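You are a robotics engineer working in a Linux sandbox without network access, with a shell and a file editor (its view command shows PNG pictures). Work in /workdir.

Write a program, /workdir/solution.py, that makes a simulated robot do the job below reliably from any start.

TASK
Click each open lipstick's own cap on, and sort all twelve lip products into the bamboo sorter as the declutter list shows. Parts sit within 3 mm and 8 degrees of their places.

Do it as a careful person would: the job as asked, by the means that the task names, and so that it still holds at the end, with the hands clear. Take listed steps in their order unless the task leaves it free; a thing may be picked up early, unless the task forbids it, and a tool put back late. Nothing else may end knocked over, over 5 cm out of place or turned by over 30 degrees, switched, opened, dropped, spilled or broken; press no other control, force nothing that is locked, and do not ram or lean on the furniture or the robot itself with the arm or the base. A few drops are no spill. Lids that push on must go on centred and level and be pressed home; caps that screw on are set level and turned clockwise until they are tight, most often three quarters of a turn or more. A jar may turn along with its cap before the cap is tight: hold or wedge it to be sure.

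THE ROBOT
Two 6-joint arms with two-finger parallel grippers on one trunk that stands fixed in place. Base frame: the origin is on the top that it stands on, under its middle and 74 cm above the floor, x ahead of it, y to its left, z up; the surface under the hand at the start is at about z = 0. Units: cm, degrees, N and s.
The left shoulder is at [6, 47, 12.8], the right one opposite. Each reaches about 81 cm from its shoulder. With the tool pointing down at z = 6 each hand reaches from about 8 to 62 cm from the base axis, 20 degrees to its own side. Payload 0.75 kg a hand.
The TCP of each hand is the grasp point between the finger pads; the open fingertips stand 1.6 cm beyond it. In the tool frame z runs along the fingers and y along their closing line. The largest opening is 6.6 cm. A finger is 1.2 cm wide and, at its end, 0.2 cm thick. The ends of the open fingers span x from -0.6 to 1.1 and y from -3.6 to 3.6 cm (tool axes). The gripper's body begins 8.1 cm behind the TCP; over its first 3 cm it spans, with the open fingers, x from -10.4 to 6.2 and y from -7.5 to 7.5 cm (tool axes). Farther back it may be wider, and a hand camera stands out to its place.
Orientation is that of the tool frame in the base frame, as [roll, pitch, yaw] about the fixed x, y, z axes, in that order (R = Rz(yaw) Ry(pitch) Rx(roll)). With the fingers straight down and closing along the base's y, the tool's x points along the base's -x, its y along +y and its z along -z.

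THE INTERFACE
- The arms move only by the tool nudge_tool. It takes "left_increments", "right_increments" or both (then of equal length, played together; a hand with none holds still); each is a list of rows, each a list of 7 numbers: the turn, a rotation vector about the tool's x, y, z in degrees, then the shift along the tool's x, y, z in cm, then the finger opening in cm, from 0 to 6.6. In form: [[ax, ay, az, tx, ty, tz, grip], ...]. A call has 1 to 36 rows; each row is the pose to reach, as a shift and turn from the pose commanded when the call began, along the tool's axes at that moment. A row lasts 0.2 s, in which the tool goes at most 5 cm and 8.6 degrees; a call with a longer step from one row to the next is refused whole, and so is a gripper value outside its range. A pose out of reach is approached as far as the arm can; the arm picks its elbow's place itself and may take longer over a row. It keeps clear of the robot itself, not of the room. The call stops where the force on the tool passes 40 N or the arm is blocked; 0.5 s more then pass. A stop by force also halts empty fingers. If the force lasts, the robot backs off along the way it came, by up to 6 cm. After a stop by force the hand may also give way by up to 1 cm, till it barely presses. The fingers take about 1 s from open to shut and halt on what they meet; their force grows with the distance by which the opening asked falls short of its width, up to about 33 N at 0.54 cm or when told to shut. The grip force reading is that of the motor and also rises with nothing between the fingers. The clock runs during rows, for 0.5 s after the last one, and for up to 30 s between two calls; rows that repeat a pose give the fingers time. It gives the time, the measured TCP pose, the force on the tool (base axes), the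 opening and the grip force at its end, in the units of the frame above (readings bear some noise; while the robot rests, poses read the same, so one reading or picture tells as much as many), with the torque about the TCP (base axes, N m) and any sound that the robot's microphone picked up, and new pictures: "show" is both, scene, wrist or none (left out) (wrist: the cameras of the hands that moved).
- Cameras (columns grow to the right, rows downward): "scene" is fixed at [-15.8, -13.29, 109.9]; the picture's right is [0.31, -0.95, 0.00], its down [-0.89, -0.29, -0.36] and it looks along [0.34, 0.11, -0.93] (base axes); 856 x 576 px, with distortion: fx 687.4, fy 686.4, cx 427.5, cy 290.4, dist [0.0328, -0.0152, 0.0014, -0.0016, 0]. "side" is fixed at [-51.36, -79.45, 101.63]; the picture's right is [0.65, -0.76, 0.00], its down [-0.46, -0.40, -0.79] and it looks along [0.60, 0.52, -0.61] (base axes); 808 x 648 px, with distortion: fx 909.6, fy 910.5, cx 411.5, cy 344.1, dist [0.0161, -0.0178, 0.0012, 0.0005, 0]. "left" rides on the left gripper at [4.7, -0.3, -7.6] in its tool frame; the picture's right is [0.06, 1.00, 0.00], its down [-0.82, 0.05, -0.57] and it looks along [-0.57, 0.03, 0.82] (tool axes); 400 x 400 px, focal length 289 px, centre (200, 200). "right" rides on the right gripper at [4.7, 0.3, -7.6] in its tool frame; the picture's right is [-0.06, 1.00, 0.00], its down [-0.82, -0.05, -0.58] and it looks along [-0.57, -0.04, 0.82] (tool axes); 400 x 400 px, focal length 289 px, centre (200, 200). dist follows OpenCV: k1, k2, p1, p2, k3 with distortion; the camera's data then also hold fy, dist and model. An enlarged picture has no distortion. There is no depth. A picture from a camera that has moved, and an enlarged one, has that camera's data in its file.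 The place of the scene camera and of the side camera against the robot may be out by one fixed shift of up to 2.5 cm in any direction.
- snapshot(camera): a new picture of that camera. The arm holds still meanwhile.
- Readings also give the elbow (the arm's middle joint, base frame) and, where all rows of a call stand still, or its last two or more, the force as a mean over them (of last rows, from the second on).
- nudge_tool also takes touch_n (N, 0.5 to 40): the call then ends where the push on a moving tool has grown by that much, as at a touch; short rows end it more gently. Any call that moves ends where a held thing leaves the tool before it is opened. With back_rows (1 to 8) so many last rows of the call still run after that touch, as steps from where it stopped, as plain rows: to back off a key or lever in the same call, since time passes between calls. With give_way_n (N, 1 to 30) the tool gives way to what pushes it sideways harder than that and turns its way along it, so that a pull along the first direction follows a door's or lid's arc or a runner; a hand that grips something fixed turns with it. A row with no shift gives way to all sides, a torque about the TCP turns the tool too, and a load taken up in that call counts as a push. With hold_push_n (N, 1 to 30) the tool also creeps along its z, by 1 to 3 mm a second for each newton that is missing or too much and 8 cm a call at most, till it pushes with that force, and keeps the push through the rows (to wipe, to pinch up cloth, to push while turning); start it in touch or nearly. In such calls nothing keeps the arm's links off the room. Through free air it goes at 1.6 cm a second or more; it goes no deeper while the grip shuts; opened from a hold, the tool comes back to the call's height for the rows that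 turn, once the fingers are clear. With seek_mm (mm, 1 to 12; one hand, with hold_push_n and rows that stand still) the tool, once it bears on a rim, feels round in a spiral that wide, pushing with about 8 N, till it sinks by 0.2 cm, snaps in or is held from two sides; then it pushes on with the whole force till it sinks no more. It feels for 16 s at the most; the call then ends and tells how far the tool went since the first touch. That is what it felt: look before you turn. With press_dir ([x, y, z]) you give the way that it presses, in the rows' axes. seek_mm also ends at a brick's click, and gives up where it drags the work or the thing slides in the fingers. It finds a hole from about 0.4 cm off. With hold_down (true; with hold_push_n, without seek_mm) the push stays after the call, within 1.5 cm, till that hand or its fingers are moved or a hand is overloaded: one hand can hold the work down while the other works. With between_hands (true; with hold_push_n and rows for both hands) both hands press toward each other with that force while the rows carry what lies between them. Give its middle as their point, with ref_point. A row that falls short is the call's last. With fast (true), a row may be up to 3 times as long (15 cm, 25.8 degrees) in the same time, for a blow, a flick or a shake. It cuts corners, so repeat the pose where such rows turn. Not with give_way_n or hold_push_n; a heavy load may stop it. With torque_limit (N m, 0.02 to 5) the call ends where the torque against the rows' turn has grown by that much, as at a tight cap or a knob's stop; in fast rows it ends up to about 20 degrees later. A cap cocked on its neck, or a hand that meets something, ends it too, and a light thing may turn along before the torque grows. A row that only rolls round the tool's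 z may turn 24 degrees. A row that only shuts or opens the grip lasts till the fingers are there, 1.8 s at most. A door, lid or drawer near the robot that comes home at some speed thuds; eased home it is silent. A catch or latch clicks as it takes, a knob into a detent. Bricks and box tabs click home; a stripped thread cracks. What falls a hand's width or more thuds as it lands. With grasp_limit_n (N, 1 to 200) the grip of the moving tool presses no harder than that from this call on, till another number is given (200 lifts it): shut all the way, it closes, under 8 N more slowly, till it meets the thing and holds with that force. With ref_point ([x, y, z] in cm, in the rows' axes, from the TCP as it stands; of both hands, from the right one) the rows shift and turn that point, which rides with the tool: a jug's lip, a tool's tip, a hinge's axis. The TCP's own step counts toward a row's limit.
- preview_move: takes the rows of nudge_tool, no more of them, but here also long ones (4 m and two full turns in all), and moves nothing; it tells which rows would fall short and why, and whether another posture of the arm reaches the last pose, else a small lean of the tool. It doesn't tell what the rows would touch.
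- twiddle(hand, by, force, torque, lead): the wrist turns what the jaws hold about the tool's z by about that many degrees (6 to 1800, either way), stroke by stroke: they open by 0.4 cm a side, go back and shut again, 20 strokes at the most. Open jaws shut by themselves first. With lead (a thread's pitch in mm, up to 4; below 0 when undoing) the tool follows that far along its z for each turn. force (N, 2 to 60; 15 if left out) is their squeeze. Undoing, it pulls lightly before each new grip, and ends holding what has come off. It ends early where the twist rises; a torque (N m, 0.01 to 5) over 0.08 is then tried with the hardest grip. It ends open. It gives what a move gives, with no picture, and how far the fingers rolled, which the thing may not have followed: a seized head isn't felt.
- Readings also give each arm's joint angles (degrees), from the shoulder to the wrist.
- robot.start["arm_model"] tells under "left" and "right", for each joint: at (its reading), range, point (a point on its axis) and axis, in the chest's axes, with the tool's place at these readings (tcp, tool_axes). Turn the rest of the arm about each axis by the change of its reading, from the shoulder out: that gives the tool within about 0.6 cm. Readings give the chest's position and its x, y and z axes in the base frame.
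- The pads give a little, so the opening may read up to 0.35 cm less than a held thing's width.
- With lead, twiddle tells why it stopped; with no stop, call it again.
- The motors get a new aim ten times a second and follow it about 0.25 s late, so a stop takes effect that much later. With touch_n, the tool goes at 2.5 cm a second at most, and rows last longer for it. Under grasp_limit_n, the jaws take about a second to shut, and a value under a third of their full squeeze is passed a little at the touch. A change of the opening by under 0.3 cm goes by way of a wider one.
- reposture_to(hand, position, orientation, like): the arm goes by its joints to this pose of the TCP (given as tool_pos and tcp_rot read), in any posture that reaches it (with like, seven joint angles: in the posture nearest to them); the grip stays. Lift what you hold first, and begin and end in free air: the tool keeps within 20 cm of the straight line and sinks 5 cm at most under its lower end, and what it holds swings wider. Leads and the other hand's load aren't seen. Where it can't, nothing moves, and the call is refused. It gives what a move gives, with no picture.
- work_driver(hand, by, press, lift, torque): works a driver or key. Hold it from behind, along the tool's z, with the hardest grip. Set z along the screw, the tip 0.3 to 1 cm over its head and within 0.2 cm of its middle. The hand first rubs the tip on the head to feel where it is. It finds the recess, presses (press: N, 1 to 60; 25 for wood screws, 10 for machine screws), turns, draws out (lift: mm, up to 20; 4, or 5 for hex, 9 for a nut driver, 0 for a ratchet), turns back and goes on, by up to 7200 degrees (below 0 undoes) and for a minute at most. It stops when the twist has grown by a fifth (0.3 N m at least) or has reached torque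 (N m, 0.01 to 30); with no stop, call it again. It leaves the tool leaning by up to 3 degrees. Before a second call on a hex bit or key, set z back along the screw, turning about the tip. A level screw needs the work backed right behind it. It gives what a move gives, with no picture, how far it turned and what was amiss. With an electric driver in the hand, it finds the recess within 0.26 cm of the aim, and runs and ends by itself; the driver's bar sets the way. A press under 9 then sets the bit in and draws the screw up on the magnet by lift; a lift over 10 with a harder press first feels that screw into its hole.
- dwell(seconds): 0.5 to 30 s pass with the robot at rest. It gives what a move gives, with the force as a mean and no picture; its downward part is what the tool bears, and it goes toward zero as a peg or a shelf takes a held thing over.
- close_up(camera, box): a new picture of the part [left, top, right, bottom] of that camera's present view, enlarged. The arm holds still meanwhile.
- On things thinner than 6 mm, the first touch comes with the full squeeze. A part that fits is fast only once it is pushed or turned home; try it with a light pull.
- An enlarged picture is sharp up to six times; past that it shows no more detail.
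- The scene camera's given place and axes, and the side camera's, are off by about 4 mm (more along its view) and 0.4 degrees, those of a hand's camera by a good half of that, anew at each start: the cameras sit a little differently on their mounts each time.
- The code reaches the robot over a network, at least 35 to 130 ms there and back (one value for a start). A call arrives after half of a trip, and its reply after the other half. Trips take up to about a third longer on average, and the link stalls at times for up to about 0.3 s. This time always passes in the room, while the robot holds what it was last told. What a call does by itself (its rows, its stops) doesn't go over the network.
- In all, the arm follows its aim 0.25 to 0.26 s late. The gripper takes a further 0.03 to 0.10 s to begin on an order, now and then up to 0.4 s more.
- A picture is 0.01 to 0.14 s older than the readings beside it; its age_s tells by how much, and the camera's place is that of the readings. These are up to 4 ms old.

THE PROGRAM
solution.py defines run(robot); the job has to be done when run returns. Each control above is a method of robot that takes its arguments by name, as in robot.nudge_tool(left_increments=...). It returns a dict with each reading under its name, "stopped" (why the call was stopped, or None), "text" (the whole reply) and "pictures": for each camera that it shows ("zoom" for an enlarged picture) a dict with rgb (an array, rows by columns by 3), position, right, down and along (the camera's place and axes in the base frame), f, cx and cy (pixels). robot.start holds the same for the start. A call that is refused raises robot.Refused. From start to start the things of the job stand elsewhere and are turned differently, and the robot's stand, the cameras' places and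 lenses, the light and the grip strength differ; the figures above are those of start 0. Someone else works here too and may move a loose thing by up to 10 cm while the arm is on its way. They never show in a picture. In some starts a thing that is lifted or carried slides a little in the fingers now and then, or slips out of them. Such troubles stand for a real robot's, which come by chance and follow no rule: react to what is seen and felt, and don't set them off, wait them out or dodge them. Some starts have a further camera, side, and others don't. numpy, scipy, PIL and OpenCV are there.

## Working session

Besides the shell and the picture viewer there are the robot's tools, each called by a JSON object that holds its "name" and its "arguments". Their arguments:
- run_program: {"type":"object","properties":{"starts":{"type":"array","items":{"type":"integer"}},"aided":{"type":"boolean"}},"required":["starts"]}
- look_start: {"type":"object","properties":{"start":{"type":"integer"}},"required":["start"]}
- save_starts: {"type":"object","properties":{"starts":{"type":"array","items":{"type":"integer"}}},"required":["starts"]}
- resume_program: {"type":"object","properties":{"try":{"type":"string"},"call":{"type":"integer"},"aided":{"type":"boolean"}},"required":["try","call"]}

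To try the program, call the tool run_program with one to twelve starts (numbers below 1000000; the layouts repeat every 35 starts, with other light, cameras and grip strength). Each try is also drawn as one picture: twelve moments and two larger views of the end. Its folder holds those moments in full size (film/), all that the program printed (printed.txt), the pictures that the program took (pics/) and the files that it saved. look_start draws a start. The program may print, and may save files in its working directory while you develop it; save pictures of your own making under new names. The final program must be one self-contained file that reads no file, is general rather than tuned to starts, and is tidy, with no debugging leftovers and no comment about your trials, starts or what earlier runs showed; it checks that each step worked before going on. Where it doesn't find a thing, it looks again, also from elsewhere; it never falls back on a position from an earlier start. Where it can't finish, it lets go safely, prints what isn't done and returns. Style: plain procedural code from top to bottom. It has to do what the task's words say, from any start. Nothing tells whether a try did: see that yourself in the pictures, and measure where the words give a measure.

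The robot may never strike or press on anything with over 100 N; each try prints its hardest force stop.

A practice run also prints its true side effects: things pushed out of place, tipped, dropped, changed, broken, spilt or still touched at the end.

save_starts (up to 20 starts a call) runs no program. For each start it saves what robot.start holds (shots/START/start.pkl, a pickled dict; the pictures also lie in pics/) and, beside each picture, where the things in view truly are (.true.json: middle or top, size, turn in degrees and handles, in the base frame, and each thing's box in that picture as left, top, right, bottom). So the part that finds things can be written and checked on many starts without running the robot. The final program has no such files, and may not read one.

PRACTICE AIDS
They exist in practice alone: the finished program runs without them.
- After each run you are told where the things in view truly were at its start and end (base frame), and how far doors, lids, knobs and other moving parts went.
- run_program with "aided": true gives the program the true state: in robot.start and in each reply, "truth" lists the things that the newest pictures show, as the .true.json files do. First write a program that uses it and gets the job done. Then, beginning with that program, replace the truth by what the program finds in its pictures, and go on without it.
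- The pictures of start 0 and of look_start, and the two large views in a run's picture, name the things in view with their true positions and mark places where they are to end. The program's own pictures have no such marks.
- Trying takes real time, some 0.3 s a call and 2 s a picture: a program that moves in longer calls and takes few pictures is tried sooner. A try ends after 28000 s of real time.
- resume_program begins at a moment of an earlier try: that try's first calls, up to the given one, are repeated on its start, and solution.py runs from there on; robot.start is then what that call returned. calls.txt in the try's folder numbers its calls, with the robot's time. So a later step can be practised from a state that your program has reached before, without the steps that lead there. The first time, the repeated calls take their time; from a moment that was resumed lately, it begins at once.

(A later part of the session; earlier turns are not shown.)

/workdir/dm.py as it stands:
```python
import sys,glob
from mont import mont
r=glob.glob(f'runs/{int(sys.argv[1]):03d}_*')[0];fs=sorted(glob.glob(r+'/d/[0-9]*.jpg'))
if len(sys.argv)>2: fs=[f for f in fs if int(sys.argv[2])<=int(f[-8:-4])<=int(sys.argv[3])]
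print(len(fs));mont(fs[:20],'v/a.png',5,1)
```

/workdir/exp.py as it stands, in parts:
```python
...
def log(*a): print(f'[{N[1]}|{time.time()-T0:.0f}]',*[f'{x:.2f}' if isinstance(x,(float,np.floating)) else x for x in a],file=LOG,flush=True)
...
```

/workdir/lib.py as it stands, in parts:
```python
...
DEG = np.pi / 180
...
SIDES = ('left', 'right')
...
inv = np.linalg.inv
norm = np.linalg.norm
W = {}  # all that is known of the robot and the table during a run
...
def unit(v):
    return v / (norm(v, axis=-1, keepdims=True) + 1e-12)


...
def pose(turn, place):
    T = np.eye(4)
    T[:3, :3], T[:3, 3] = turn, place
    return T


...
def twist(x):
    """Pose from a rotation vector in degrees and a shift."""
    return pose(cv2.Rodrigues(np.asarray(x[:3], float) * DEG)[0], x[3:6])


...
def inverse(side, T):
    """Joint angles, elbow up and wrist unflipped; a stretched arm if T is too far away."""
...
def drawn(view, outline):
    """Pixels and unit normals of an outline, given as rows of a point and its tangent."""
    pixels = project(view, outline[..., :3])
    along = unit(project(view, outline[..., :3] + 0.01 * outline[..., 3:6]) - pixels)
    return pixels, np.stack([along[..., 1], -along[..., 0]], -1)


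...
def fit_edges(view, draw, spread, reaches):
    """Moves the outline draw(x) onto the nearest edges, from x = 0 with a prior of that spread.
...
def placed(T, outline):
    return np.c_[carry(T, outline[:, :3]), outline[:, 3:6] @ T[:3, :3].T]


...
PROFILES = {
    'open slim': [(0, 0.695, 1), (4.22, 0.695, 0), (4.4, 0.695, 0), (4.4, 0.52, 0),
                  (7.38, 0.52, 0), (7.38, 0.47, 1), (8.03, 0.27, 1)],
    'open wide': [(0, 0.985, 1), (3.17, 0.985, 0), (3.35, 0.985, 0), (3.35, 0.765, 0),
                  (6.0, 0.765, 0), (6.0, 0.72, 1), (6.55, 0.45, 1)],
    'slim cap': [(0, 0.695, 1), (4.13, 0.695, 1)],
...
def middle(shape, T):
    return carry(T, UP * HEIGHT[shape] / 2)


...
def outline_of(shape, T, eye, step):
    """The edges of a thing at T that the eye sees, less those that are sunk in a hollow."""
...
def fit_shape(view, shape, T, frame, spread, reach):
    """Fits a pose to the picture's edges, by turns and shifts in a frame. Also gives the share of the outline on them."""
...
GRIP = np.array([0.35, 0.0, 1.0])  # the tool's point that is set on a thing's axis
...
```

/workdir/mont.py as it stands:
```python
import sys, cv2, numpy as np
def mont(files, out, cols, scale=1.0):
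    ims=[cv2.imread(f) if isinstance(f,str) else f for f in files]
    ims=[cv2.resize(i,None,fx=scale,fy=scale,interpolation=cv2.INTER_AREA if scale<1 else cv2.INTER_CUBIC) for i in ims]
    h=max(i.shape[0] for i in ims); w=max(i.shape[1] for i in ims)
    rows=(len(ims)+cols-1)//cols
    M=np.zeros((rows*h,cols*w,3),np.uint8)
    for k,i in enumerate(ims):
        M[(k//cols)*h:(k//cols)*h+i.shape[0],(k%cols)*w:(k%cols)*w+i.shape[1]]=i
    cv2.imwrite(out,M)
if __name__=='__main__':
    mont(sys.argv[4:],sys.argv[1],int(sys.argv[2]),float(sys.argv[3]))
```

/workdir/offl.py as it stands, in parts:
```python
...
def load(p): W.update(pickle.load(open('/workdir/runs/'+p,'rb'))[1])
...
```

View /workdir/v/a.png

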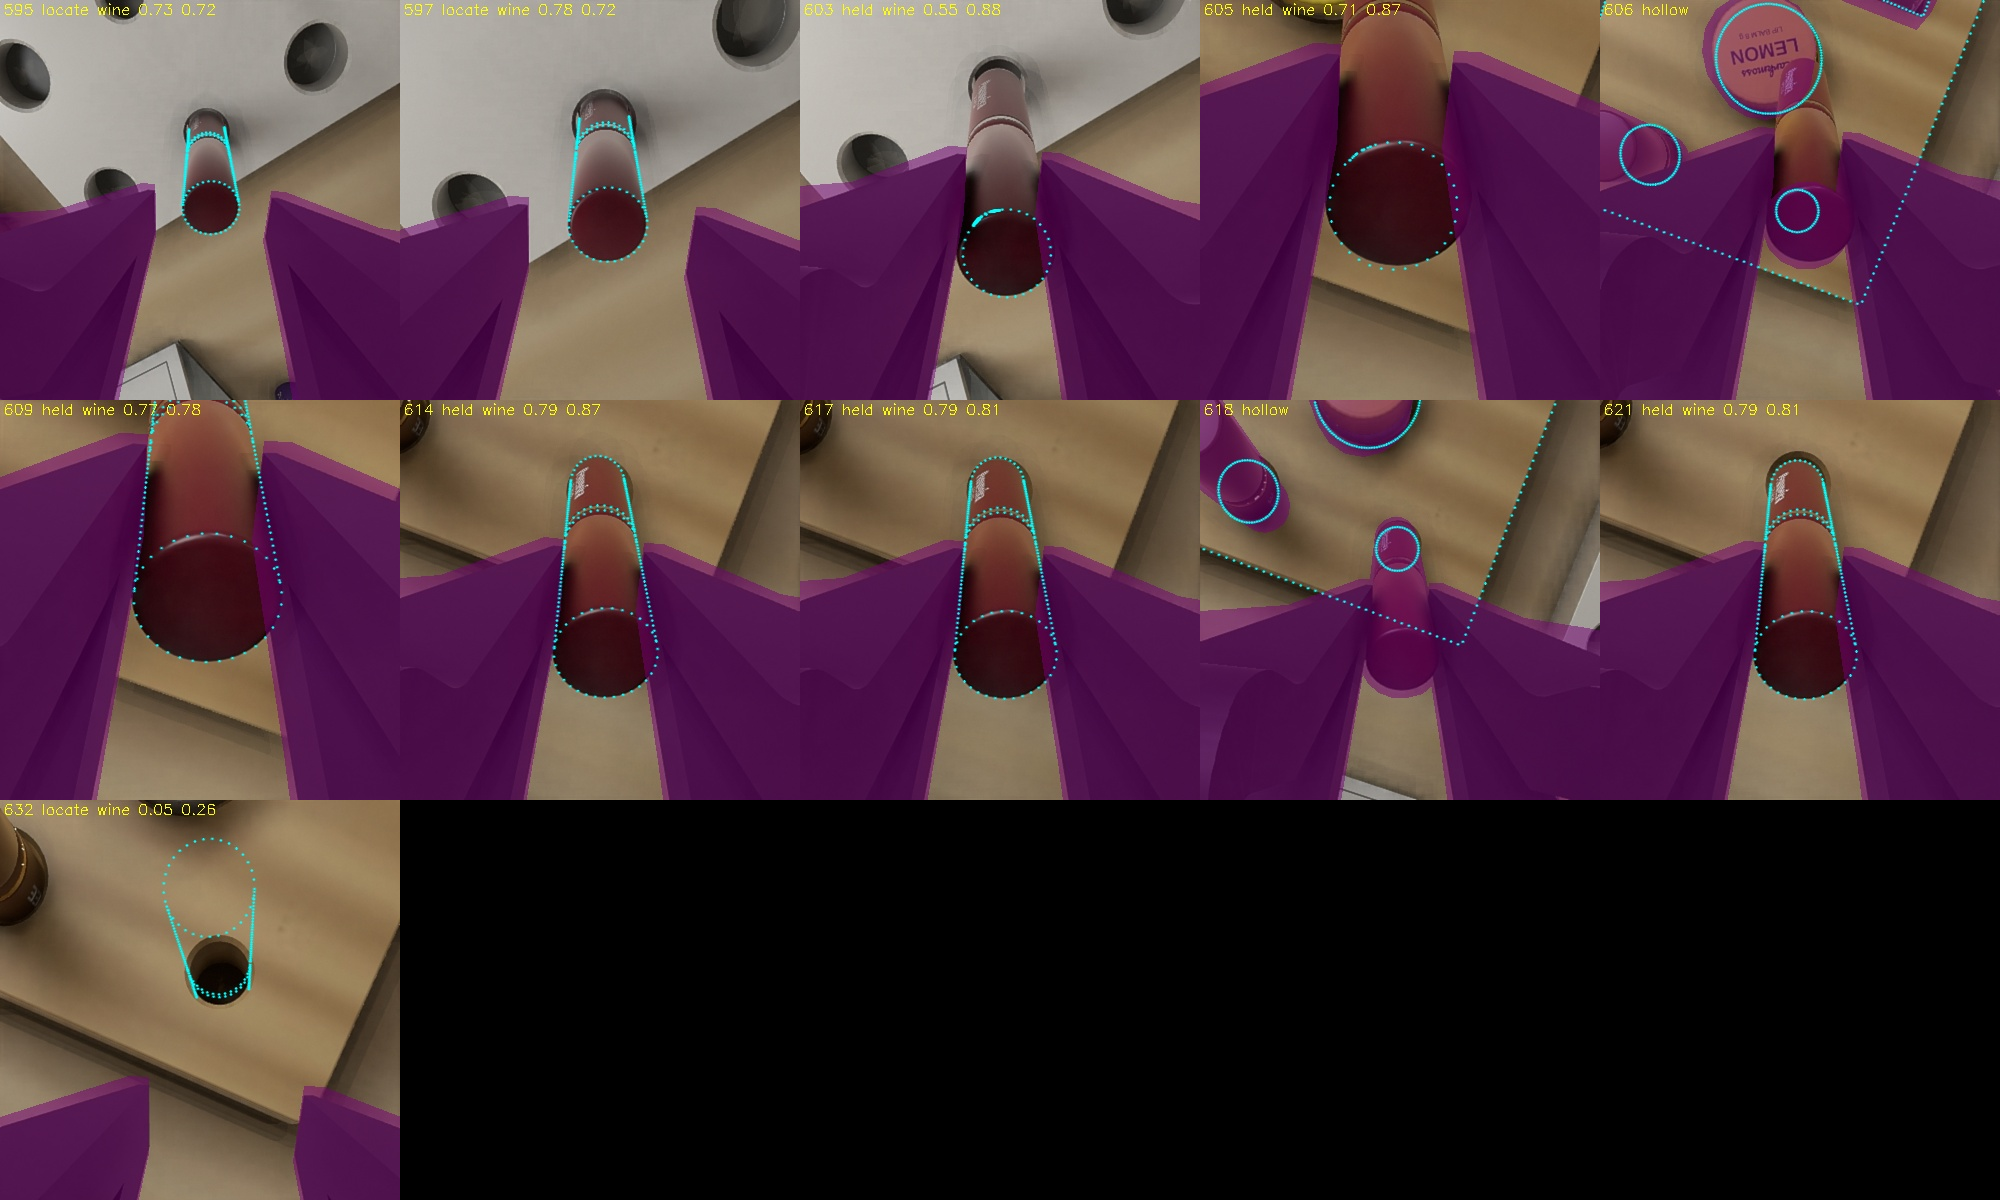

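```bash
cd /workdir && python3 dm.py 26 329 437; awk -F'[][|]' '($2>=347 && $2<=353) || ($2>=375 && $2<=381)|| ($2>=414 && $2<=434)|| ($2>=476 && $2<=484)|| ($2>=503 && $2<=511)' runs/026_start0/log.txt | grep push | cut -c1-200 
```

```text
29
[349|309] push [ 0.01 -0.06 -1.04] 0.00
[350|310] push [-0.02 -0.15 -0.95] 0.34
[351|312] push [-0.07 -0.13 -0.9 ] 0.71
[376|392] push [-0.3  -0.08 -0.14] 0.00
[377|394] push [-0.3  -0.18 -0.11] 0.18
[378|395] push [-0.31 -0.27 -0.09] 0.37
[379|397] push [-0.32 -0.34 -0.08] 0.58
[415|513] push [-0.03  0.15 -0.75] 0.40
[422|526] push [-0.13  0.17 -0.74] 0.37
[423|527] push [-0.57  0.23 -0.42] 0.47
[431|540] push [-0.02  0.15 -0.63] 0.32
[432|541] push [-0.28  0.17 -0.36] 0.49
[478|674] push [-0.04  0.02 -0.92] 0.01
[479|676] push [-0.01 -0.01 -0.85] 0.36
[480|677] push [-0.04 -0.   -0.22] 0.16
[481|679] push [-0.05  0.03 -0.21] 0.36
[482|680] push [-0.06  0.04 -0.17] 0.53
[504|735] push [ 0.   -0.04 -1.15] 0.08
[505|737] push [ 0.   -0.01 -0.68] 0.03
[506|738] push [-0.01 -0.05 -0.24] 0.02
[507|740] push [-0.03 -0.07 -0.23] 0.24
[508|742] push [-0.06 -0.07 -0.22] 0.45
```

View /workdir/v/a.png

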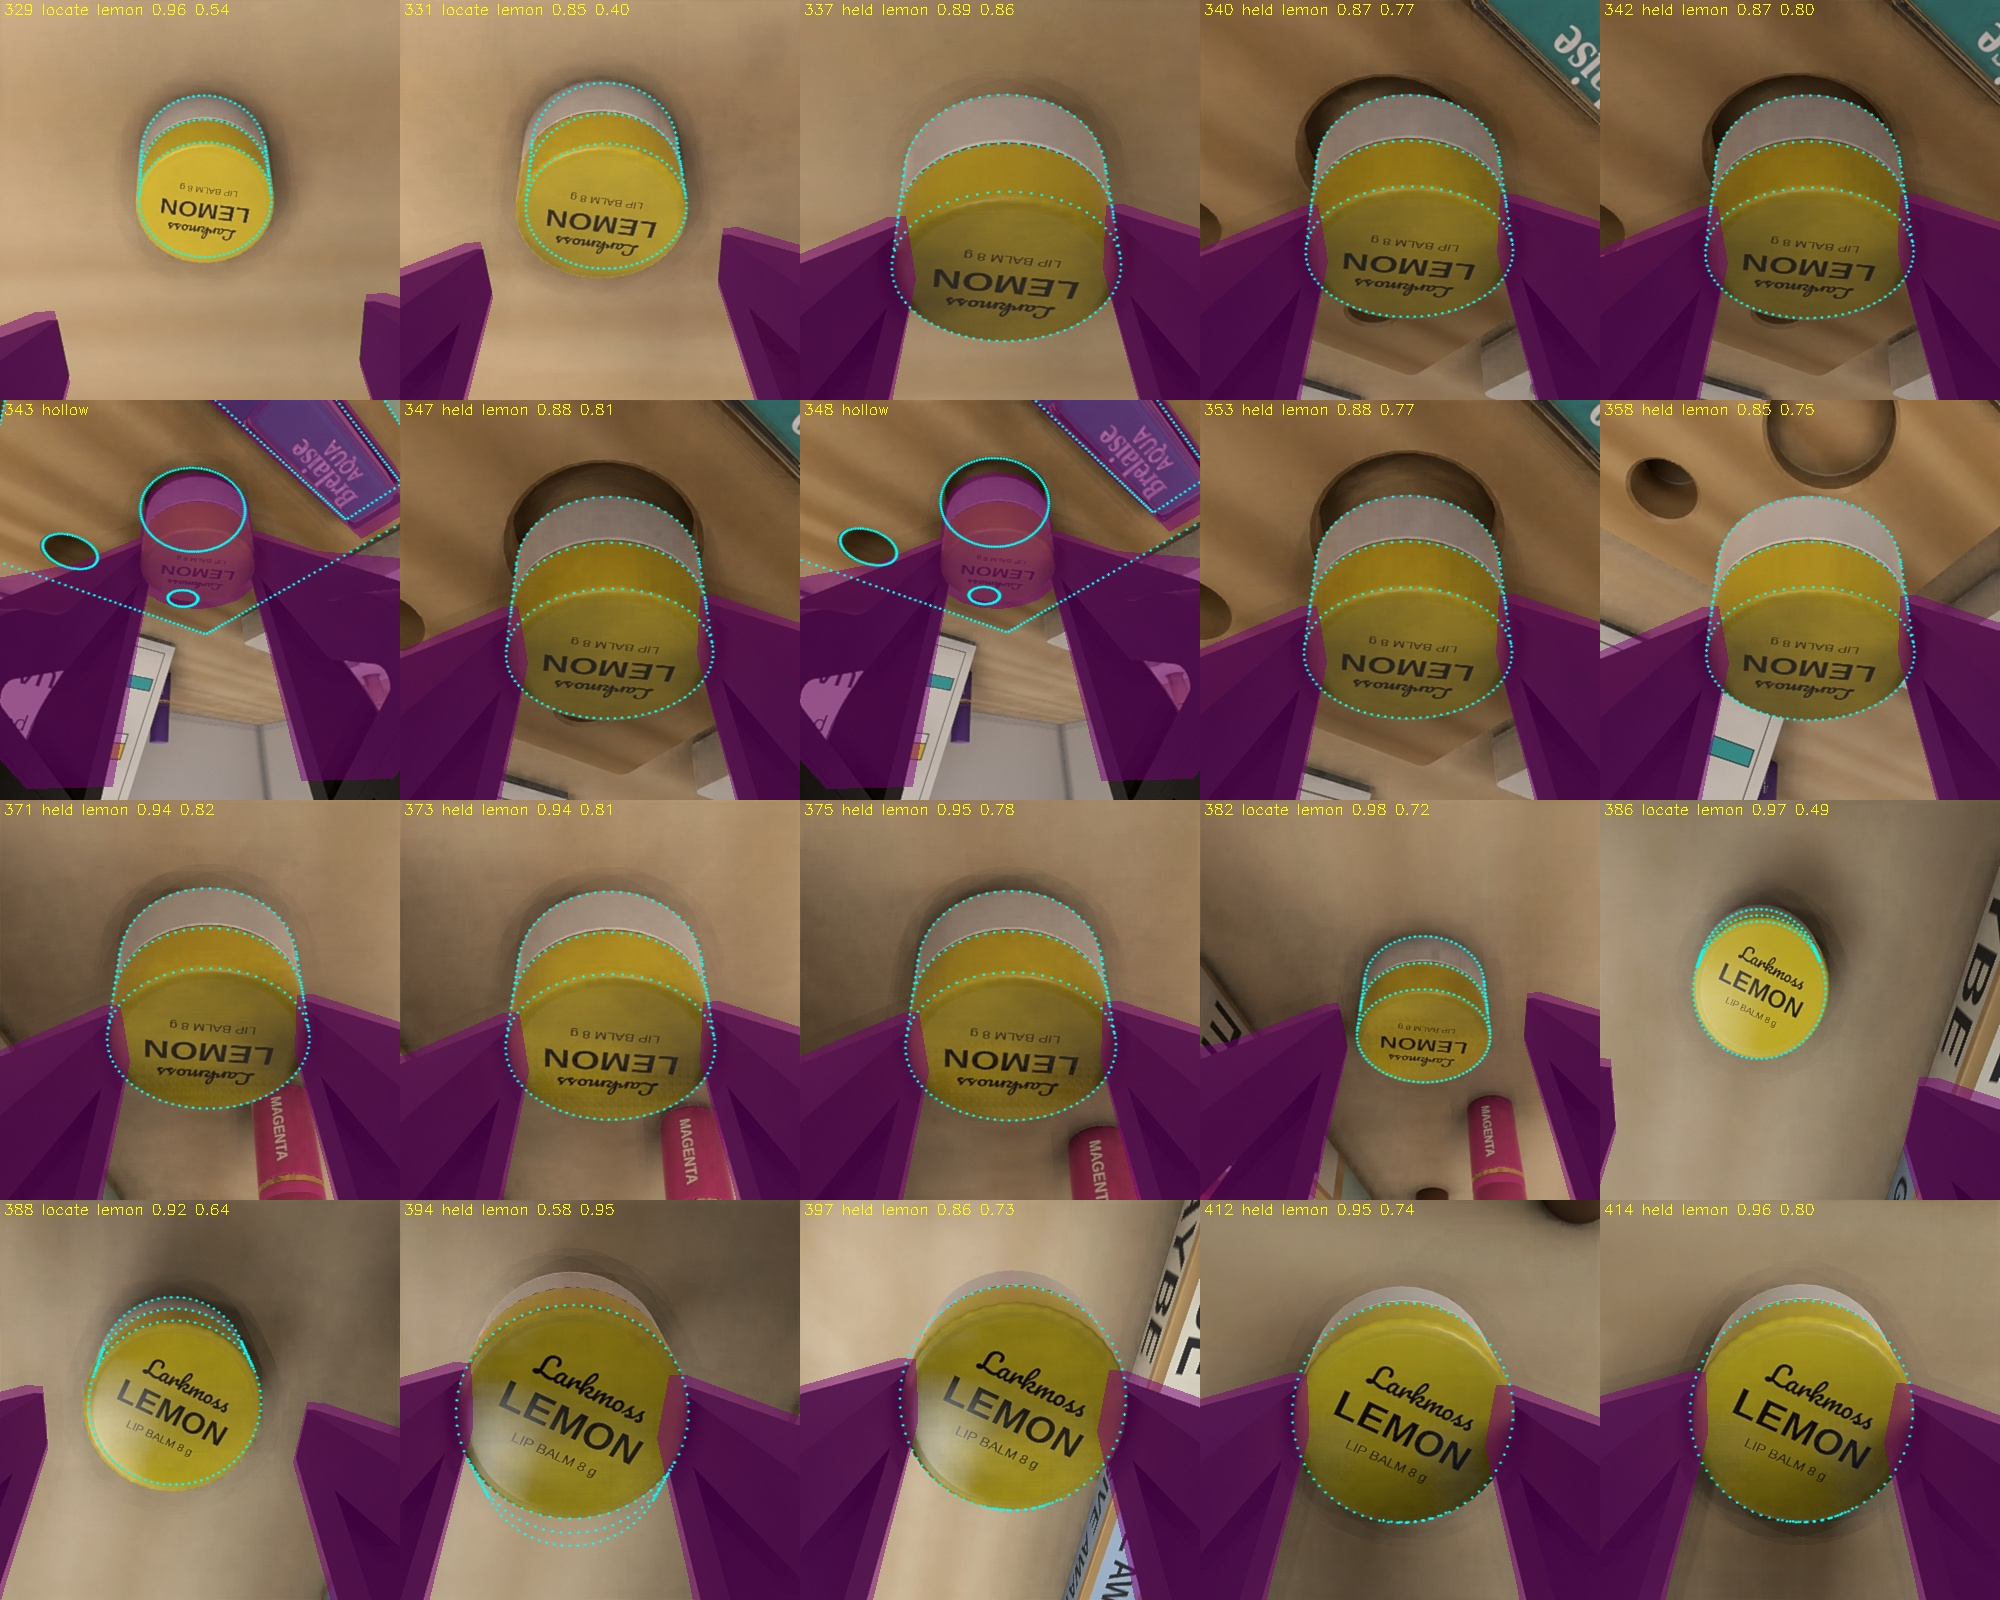

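```bash
cd /workdir && export OMP_NUM_THREADS=1 OPENBLAS_NUM_THREADS=1; grep width runs/026_start0/log.txt | tr '\n' ' '; cat offl.py | head -20; cat > /tmp/a.py <<'EOF'
import sys;sys.path.insert(0,'/workdir')
from lib import *
import pickle,glob,re
np.set_printoptions(linewidth=220,suppress=True,precision=2)
W.update(pickle.load(open('runs/026_start0/s278.pkl','rb'))[1])
for s in SIDES: print(s,W['calibration'][s],len(W['sightings'][s]))
for r in ('023','024','025','026'):
  logf=glob.glob(f'runs/{r}_*/log.txt')[0]
  for m in re.finditer(r'\[(\d+)\|\d+\] locate (\w+)',open(logf).read()):
    v=pickle.load(open(logf[:-7]+f'd/{int(m[1]):04d}.pkl','rb'));v['log']=np.log(v['rgb'].astype(np.float32)+6)
    if 'T' not in v: continue
    sh=v['thing']['shape'];T=v['T']
    for reach in (.2,.1):
        T,share=fit_shape(v,sh,T,pose(np.eye(3),middle(sh,T)),[.01,.01,4 if sh=='gloss' else .01,.5,.5,.5],reach)
    print(r,m[1],v['camera'][0],m[2].ljust(10),sh.ljust(9),v['T'][:3,3],'d',T[:3,3]-v['T'][:3,3],f'{share:.2f}',f"{v['tool'][2,3]:.0f}",(inverse(v['camera'],v['read'])/DEG).round())
EOF
python3 /tmp/a.py
```

```text
[286|165] width 1.63 [311|222] width 1.60 [335|273] width 3.50 [392|432] width 3.46 [468|652] width 3.48 [493|709] width 3.47 [519|768] width 3.46 [546|834] width 1.90 [574|899] width 1.90 [601|982] width 1.31 import os,sys
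os.makedirs('/tmp/o',exist_ok=True);os.chdir('/tmp/o');sys.path.insert(0,'/workdir')
from exp import *
import exp
exp.LOG=sys.stdout
def load(p): W.update(pickle.load(open('/workdir/runs/'+p,'rb'))[1])
def desc(p):
    cost,side,hold,start=p
    return 'none' if hold is None else f'{cost:.1f} {side} tilt {np.arcsin(hold[0,2])/DEG:.0f} hd {azimuth(-start[:,0]):.0f}'
left [-0.49  0.4  -0.13  0.9   1.2  -0.26  0.   -0.49  0.26 -0.14 -0.31  0.   -0.04  0.18 -0.03 -0.21  0.09  0.38  0.44  0.15 -0.01] 10
right [-1.54 -0.21 -0.24  3.11  1.89 -0.5  -0.   -0.42  0.03 -0.14  0.13  0.   -0.12  0.1  -0.04  0.06 -0.   -0.23  0.21 -0.02 -0.01] 8
024 140 l wineC      slim cap  [31.15 41.9  -0.  ] d [ 0.03 -0.   -0.17] 0.93 12 [-12. -15. 128.  -1.  66.  -0.]
024 142 l wineC      slim cap  [31.17 41.89 -0.  ] d [ 0.02 -0.   -0.13] 0.89 7 [-12. -11. 133.  -1.  56.   0.]
024 150 l wine       open slim [35.64 28.41  0.7 ] d [-0.03  0.02  0.24] 0.73 15 [-32.   1. 103.  -1.  76.   4.]
024 154 l wine       open slim [35.62 28.43  0.7 ] d [-0.05  0.03  0.36] 0.79 14 [-32.   2. 105.  -1.  73.   4.]
024 167 l wine       slim      [35.64 28.42  0.7 ] d [ 0.02 -0.01 -0.09] 0.76 12 [-32.   3. 107.  -1.  71.   5.]
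024 169 l magentaC   wide cap  [20.94 41.24 -0.  ] d [-0.24 -0.09 -0.46] 0.79 12 [-11. -26. 138.  -8.  78. 147.]
024 171 l magentaC   wide cap  [20.94 41.24 -0.  ] d [-0.02 -0.01 -0.04] 0.85 7 [-13. -24. 146.  -9.  66. 146.]
024 181 l magenta    open wide [13.58  2.24  0.  ] d [-0.01  0.06  0.2 ] 0.82 13 [-80.  11.  96.  -2.  57.   4.]
024 191 l magenta    open wide [13.59  2.22  0.  ] d [-0.03  0.09  0.28] 0.86 12 [-80.  12.  97.  -2.  55.   4.]
024 203 l magenta    wide      [13.67  2.16 -0.  ] d [ 0.01 -0.05 -0.11] 0.79 10 [-80.  12. 100.  -2.  53.   5.]
024 205 l tangerineC slim cap  [41.6   9.43  0.  ] d [-0.02  0.03  0.14] 0.83 12 [-46.  35.  60.  -1.  84.  13.]
024 207 l tangerineC slim cap  [41.58  9.39 -0.  ] d [-0.01  0.01  0.01] 0.78 7 [-47.  37.  66.  -1.  77.  13.]
024 216 l tangerine  open slim [30.42 33.07  0.7 ] d [-0.02  0.01  0.17] 0.63 15 [-29. -11. 117.  -2.  74.  -6.]
024 220 l tangerine  open slim [30.42 33.08  0.7 ] d [-0.04  0.01  0.28] 0.72 14 [-29. -10. 119.  -2.  72.  -5.]
025 205 l tangerineC slim cap  [41.6   9.44  0.  ] d [-0.02  0.02  0.08] 0.86 12 [-46.  35.  60.  -1.  85.  14.]
025 207 l tangerineC slim cap  [41.59  9.4   0.  ] d [-0.01  0.02  0.05] 0.79 7 [-47.  37.  66.  -1.  77.  13.]
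025 216 l tangerine  open slim [30.44 33.06  0.7 ] d [-0.03  0.01  0.18] 0.63 15 [-29. -11. 117.  -2.  74.  -6.]
025 222 l tangerine  open slim [30.43 33.04  0.7 ] d [-0.04  0.01  0.25] 0.72 14 [-29. -10. 119.  -2.  72.  -6.]
025 235 l tangerine  slim      [30.43 32.98  0.7 ] d [-0.04  0.01 -0.14] 0.86 12 [-29.  -9. 121.  -2.  68.  -6.]
025 238 r aqua       gloss     [ 32.11 -28.46   0.4 ] d [-0.18  0.13  0.27] 0.82 12 [ 57.  -6. 123. -28.  64.  98.]
025 240 r aqua       gloss     [ 32.16 -28.47   0.4 ] d [-0.12  0.1   0.19] 0.79 5 [ 51.   2. 128. -31.  49.  99.]
025 278 r aqua       gloss     [25.82 11.24  2.29] d [-0.04 -0.26  0.39] 0.67 7 [ 71.  42.  61.   5.  57. -22.]
025 280 r ruby       gloss     [ 43.06 -34.92  -0.  ] d [ 0.1   0.12 -0.31] 0.64 12 [ 20.  10. 100.  -3.  70. -69.]
025 282 r ruby       gloss     [ 43.08 -34.96   0.  ] d [ 0.01 -0.   -0.09] 0.63 4 [ 20.  15. 108.  -3.  56. -69.]
026 280 r ruby       gloss     [ 43.06 -34.78   0.  ] d [ 0.01 -0.01  0.28] 0.74 12 [ 19.   9. 101.  -3.  69. -70.]
026 282 r ruby       gloss     [ 43.08 -34.86  -0.  ] d [-0.   -0.02  0.25] 0.71 4 [ 19.  15. 108.  -3.  57. -70.]
026 303 r ruby       gloss     [25.51 -1.93  2.38] d [-0.   -0.    0.03] 0.79 7 [ 68.  32.  75.  -3.  74. -23.]
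026 305 r amber      gloss     [ 16.46 -18.04  -0.  ] d [ 0.04  0.01 -0.49] 0.71 12 [ 72.  -6. 120.  -3.  66.   1.]
026 307 r amber      gloss     [ 16.46 -18.14  -0.  ] d [ 0.    0.02 -0.07] 0.70 4 [ 72.   1. 127.  -3.  51.   2.]
026 327 r amber      gloss     [ 25.4  -14.52   2.31] d [-0.   -0.    0.02] 0.78 7 [ 61.  11. 109.  -4.  61. -29.]
026 329 r lemon      pot       [ 47.63 -47.66   0.  ] d [-0.31  0.02  0.58] 0.94 12 [  1.  -5. 121.  -2.  41.  -1.]
026 331 r lemon      pot       [ 47.68 -47.69   0.  ] d [-0.38 -0.08  0.61] 0.80 5 [  0.   8. 120.  -2.  30.  -2.]
026 382 r lemon      pot       [15.55 -4.68  0.  ] d [-0.01 -0.06  0.08] 0.75 4 [ 79.  12. 116.  -1.  33.  -8.]
026 386 l lemon      pot       [15.21 -4.91  0.  ] d [0.04 0.16 0.4 ] 0.82 12 [-80.  38.  54.  -1.  87.   4.]
026 388 l lemon      pot       [15.28 -4.78  0.  ] d [-0.05  0.07  0.4 ] 0.84 5 [-80.  40.  63.  -1.  76.   4.]
026 461 l lemon      pot       [11.04 14.3   0.  ] d [ 0.   -0.01  0.19] 1.00 4 [-103.   13.  120.   37.   65.   55.]
026 463 l lemon      pot       [11.2  14.24  0.  ] d [-0.04  0.08  0.2 ] 0.85 12 [-81. -12. 125.  -2.  54.   3.]
026 465 l lemon      pot       [11.18 14.25  0.  ] d [-0.04  0.07  0.22] 0.87 5 [-81.  -2. 128.  -2.  41.   4.]
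026 485 l lemon      pot       [30.22 10.85  2.12] d [-0.11  0.06  0.27] 0.83 8 [-59.  13. 104.   6.  53. -33.]
026 488 r blueberry  pot       [ 36.73 -41.8    0.4 ] d [ 0.04  0.01 -0.5 ] 0.66 12 [ 11.  -4. 117.  -3.  66.  -2.]
026 490 r blueberry  pot       [ 36.61 -42.05   0.4 ] d [-0.1   0.01  0.44] 0.80 6 [ 11.   2. 124.  -3.  54.  -2.]
026 511 r blueberry  pot       [30.35 -1.7   2.28] d [-0.1  -0.04  0.23] 0.91 7 [63. 38. 64. -3. 79.  9.]
026 513 r lime       pot       [ 18.27 -27.69   0.  ] d [-0.01 -0.01  0.06] 0.84 12 [ 59. -20. 132.  -3.  66.  34.]
026 515 r lime       pot       [ 18.31 -27.71   0.  ] d [-0.03 -0.02  0.13] 0.78 5 [ 59. -13. 141.  -3.  51.  34.]
026 537 r lime       pot       [ 30.19 -14.5    2.21] d [-0.05 -0.07  0.2 ] 0.75 7 [ 55.  15. 102.  -3.  62.  13.]
026 540 l toffee     wide      [17.66 10.72  0.  ] d [ 0.02 -0.05 -0.26] 0.62 12 [-72.   8. 101.  -1.  70.  -1.]
026 542 l toffee     wide      [17.67 10.77 -0.  ] d [ 0.01 -0.02 -0.11] 0.69 10 [-72.  10. 103.  -1.  67.  -1.]
026 563 l toffee     wide      [35.    8.01  1.11] d [-0.02  0.01 -0.29] 0.75 11 [-54.  30.  69.  -0.  82.   1.]
026 567 r magenta    wide      [13.94  2.26 -0.  ] d [ 0.01  0.1  -0.22] 0.78 12 [83. 20. 86. -2. 61. -3.]
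026 569 r magenta    wide      [13.97  2.25 -0.  ] d [ 0.    0.08 -0.19] 0.69 10 [82. 23. 84. -3. 60. -3.]
026 592 r magenta    wide      [34.96 -4.92  1.18] d [ 0.06  0.07 -0.26] 0.73 11 [58. 25. 80. -4. 64.  4.]
026 595 l wine       slim      [35.63 28.42  0.7 ] d [ 0.03 -0.02 -0.1 ] 0.72 12 [-32.   2. 109.  -1.  68.   4.]
026 597 l wine       slim      [35.61 28.42  0.7 ] d [ 0.03 -0.02 -0.1 ] 0.73 12 [-32.   2. 108.  -1.  69.   4.]
026 632 l wine       slim      [35.22 14.19  0.95] d [-0.06 -0.04 -0.31] 0.30 12 [-33.  28.  76. -23.  88. -49.]
```

```bash
cd /workdir && python3 - <<'EOF'
import json,glob
t=json.load(open(glob.glob('shots/0/*scene*.true.json')[0] if glob.glob('shots/0/*scene*.true.json') else glob.glob('shots/0/**/*scene*.true.json',recursive=True)[0]))
for x in (t if isinstance(t,list) else t.get('things',t))[:16:3]: print(x)
import pickle,cv2,numpy as np
from mont import mont
ims=[]
for n in (358,412,523,511):
    v=pickle.load(open(f'runs/026_start0/d/{n:04d}.pkl','rb'));ims.append(v['rgb'][50:360,70:340,::-1].copy())
mont(ims,'v/a.png',4,1.8)
EOF
```

```text
{'name': 'slim wine lipstick', 'centre': [35.6, 28.4, 4.8], 'size': [1.4, 1.4, 8.3], 'yaw': -90.0, 'tilt': 0, 'foot_top_z': [0.7, 9.0], 'box': [285, 167, 298, 192]}
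{'name': 'toffee lipstick', 'centre': [17.7, 10.8, 3.4], 'size': [2.0, 2.0, 6.8], 'yaw': 48.0, 'tilt': 0, 'foot_top_z': [0.0, 6.8], 'box': [346, 295, 360, 318]}
{'name': 'lemon balm pot', 'centre': [47.5, -47.5, 1.2], 'size': [3.6, 3.6, 2.4], 'yaw': -102.0, 'tilt': 0, 'foot_top_z': [0.0, 2.4], 'box': [717, 242, 744, 266]}
{'name': 'square aqua gloss', 'centre': [32.2, -28.2, 1.3], 'size': [9.2, 1.7, 1.7], 'yaw': 148.0, 'tilt': 0, 'foot_top_z': [0.4, 2.1], 'box': [578, 279, 624, 322]}
{'name': 'slim wine lipstick cap', 'centre': [31.2, 41.8, 2.1], 'size': [1.4, 1.4, 4.2], 'yaw': -115.0, 'tilt': 0, 'foot_top_z': [0.0, 4.2], 'box': [207, 179, 221, 197]}
{'name': 'toffee lipstick cap', 'centre': [14.8, 19.7, 1.9], 'size': [2.0, 2.0, 3.8], 'yaw': -140.0, 'tilt': 0, 'foot_top_z': [0.0, 3.8], 'box': [288, 299, 304, 318]}
```

View /workdir/v/a.png

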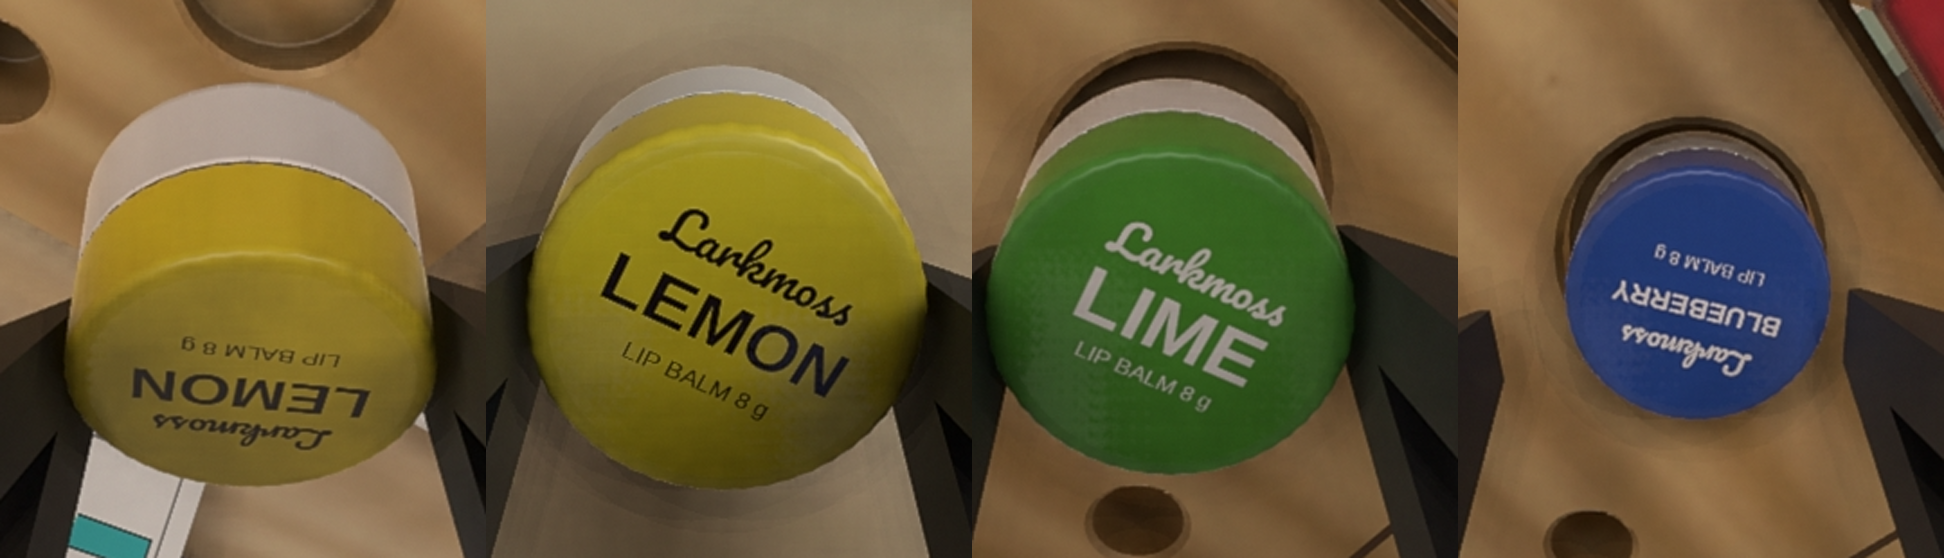

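```bash
cd /workdir && export OMP_NUM_THREADS=1 OPENBLAS_NUM_THREADS=1; cat > t_prof.py <<'EOF'
import sys;sys.path.insert(0,'/workdir')
from lib import *
import lib,pickle,glob,re
np.set_printoptions(linewidth=220,suppress=True,precision=2)
W.update(pickle.load(open('runs/026_start0/s278.pkl','rb'))[1])
views={}
for f in sorted(glob.glob('runs/02[3-6]_*/d/0*.pkl')):
    v=pickle.load(open(f,'rb'))
    if 'T' in v and f[5:8]+f[-7:-4] not in('026394','026397','026412','026414','026603','026605','026632') and not(f[5:8]=='026' and 412<int(f[-7:-4])<462):
        v['log']=np.log(v['rgb'].astype(np.float32)+6);v['name']=f[5:8]+f[-7:-4];views.setdefault(v['thing']['shape'],[]).append(v)
for sh in sys.argv[1:]:
    vs=views[sh];prof=np.array(PROFILES[sh],float);n=len(prof)
    print(sh,len(vs))
    for it in range(4):
        H=np.diag([1/.15**2]*n+[1/.02**2]*n);H[0,0]=1/.03**2;g=-H@(np.r_[prof[:,0],prof[:,1]]-np.array(PROFILES0[sh] if it else PROFILES[sh],float)[:,:2].T.ravel())
        if it==0: PROFILES0=dict(PROFILES)
        out=[]
        for v in vs:
            held=v['thing']['pose'] is None;T=v['T'];fr=v['tool']@pose(np.eye(3),GRIP) if held else pose(np.eye(3),middle(sh,T))
            o=placed(inv(T),outline_of(sh,T,v['pose'][:3,3],.06))
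            wts=np.zeros((len(o),n));d=np.abs(o[:,2:3]-prof[:,0])+np.abs(norm(o[:,:2],axis=1)[:,None]-prof[:,1])
            ring=d.min(1)<1e-3;wts[ring,d.argmin(1)[ring]]=1
            for i in np.where(~ring)[0]:
                k=np.searchsorted(prof[:,0],o[i,2])-1;a=(o[i,2]-prof[k,0])/(prof[k+1,0]-prof[k,0]);wts[i,k]=1-a;wts[i,k+1]=a
            def draw(x):
                p=o.copy();p[:,2]+=wts@x[6:6+n];p[:,:2]+=unit(o[:,:2])*(wts@x[6+n:])[:,None]
                return drawn(v,placed(fr@twist(x[:6])@inv(fr)@T,p))
            sp=[.7,2,.7,.2,.1,.3] if held else [.3,.3,.01,.4,.4,.4]
            x,share,cnt,_=fit_edges(v,lambda x:draw(np.r_[x,np.zeros(2*n)]),sp,[8,6,4,3,3]);T=v['T']=fr@twist(x)@inv(fr)@T
            spread=np.r_[sp,[.1]*n,[.03]*n];x,share,cnt,I=fit_edges(v,draw,spread,[6,4])
            b=I@x;I=I-np.diag(np.r_[np.zeros(6),1/spread[6:]**2]);K=I[6:,:6]@inv(I[:6,:6])
            H+=(I[6:,6:]-K@I[:6,6:])/30;g+=(b[6:]-K@b[:6])/30
            if not held: out.append(f"{v['name'][2:]}{v['camera'][0]}:{T[2,3]-v['thing']['pose'][2,3]:.2f}")
        dx=np.linalg.solve(H,g);prof[:,0]+=dx[:n];prof[:,1]+=dx[n:];prof[:,0]=np.maximum.accumulate(prof[:,0]+1e-4*np.arange(n))
        PROFILES[sh]=[tuple(p) for p in prof]
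    print(np.round(prof[:,:2],3).tolist());print(*out)
EOF
python3 t_prof.py pot wide slim 'open slim' 'open wide' 'slim cap' 'wide cap'
```

```text
pot 32
[[-0.0, 1.786], [1.124, 1.785], [2.185, 1.777]]
6329r:0.53 6331r:0.57 6382r:0.01 6386l:0.44 6388l:0.39 6463l:0.11 6465l:0.18 6485l:0.24 6488r:-0.48 6490r:0.42 6511r:0.21 6513r:0.04 6515r:0.10 6537r:0.19
wide 13
[[0.01, 1.001], [3.227, 0.986], [3.464, 0.996], [7.17, 0.978]]
4203l:0.11 6540l:0.17 6542l:0.16 6563l:-0.02 6567r:0.03 6569r:0.05 6592r:-0.02
slim 8
[[0.003, 0.733], [4.264, 0.676], [4.543, 0.7], [8.624, 0.673]]
4167l:0.29 5235l:0.24 6595l:0.21 6597l:0.25
open slim 6
[[0.002, 0.752], [4.35, 0.677], [4.378, 0.68], [4.439, 0.525], [7.328, 0.488], [7.328, 0.477], [7.973, 0.275]]
4150l:0.46 4154l:0.46 4216l:0.47 4220l:0.45 5216l:0.48 5222l:0.46
open wide 2
[[-0.002, 0.98], [3.334, 0.987], [3.36, 0.994], [3.36, 0.77], [5.974, 0.762], [5.974, 0.711], [6.558, 0.448]]
4181l:0.21 4191l:0.28
slim cap 16
[[0.002, 0.704], [4.08, 0.688]]
4140l:-0.13 4142l:-0.02 4205l:0.33 4207l:0.18 5205l:0.30 5207l:0.20
wide cap 8
[[0.003, 1.0], [3.641, 0.985]]
4169l:-0.36 4171l:0.01
```

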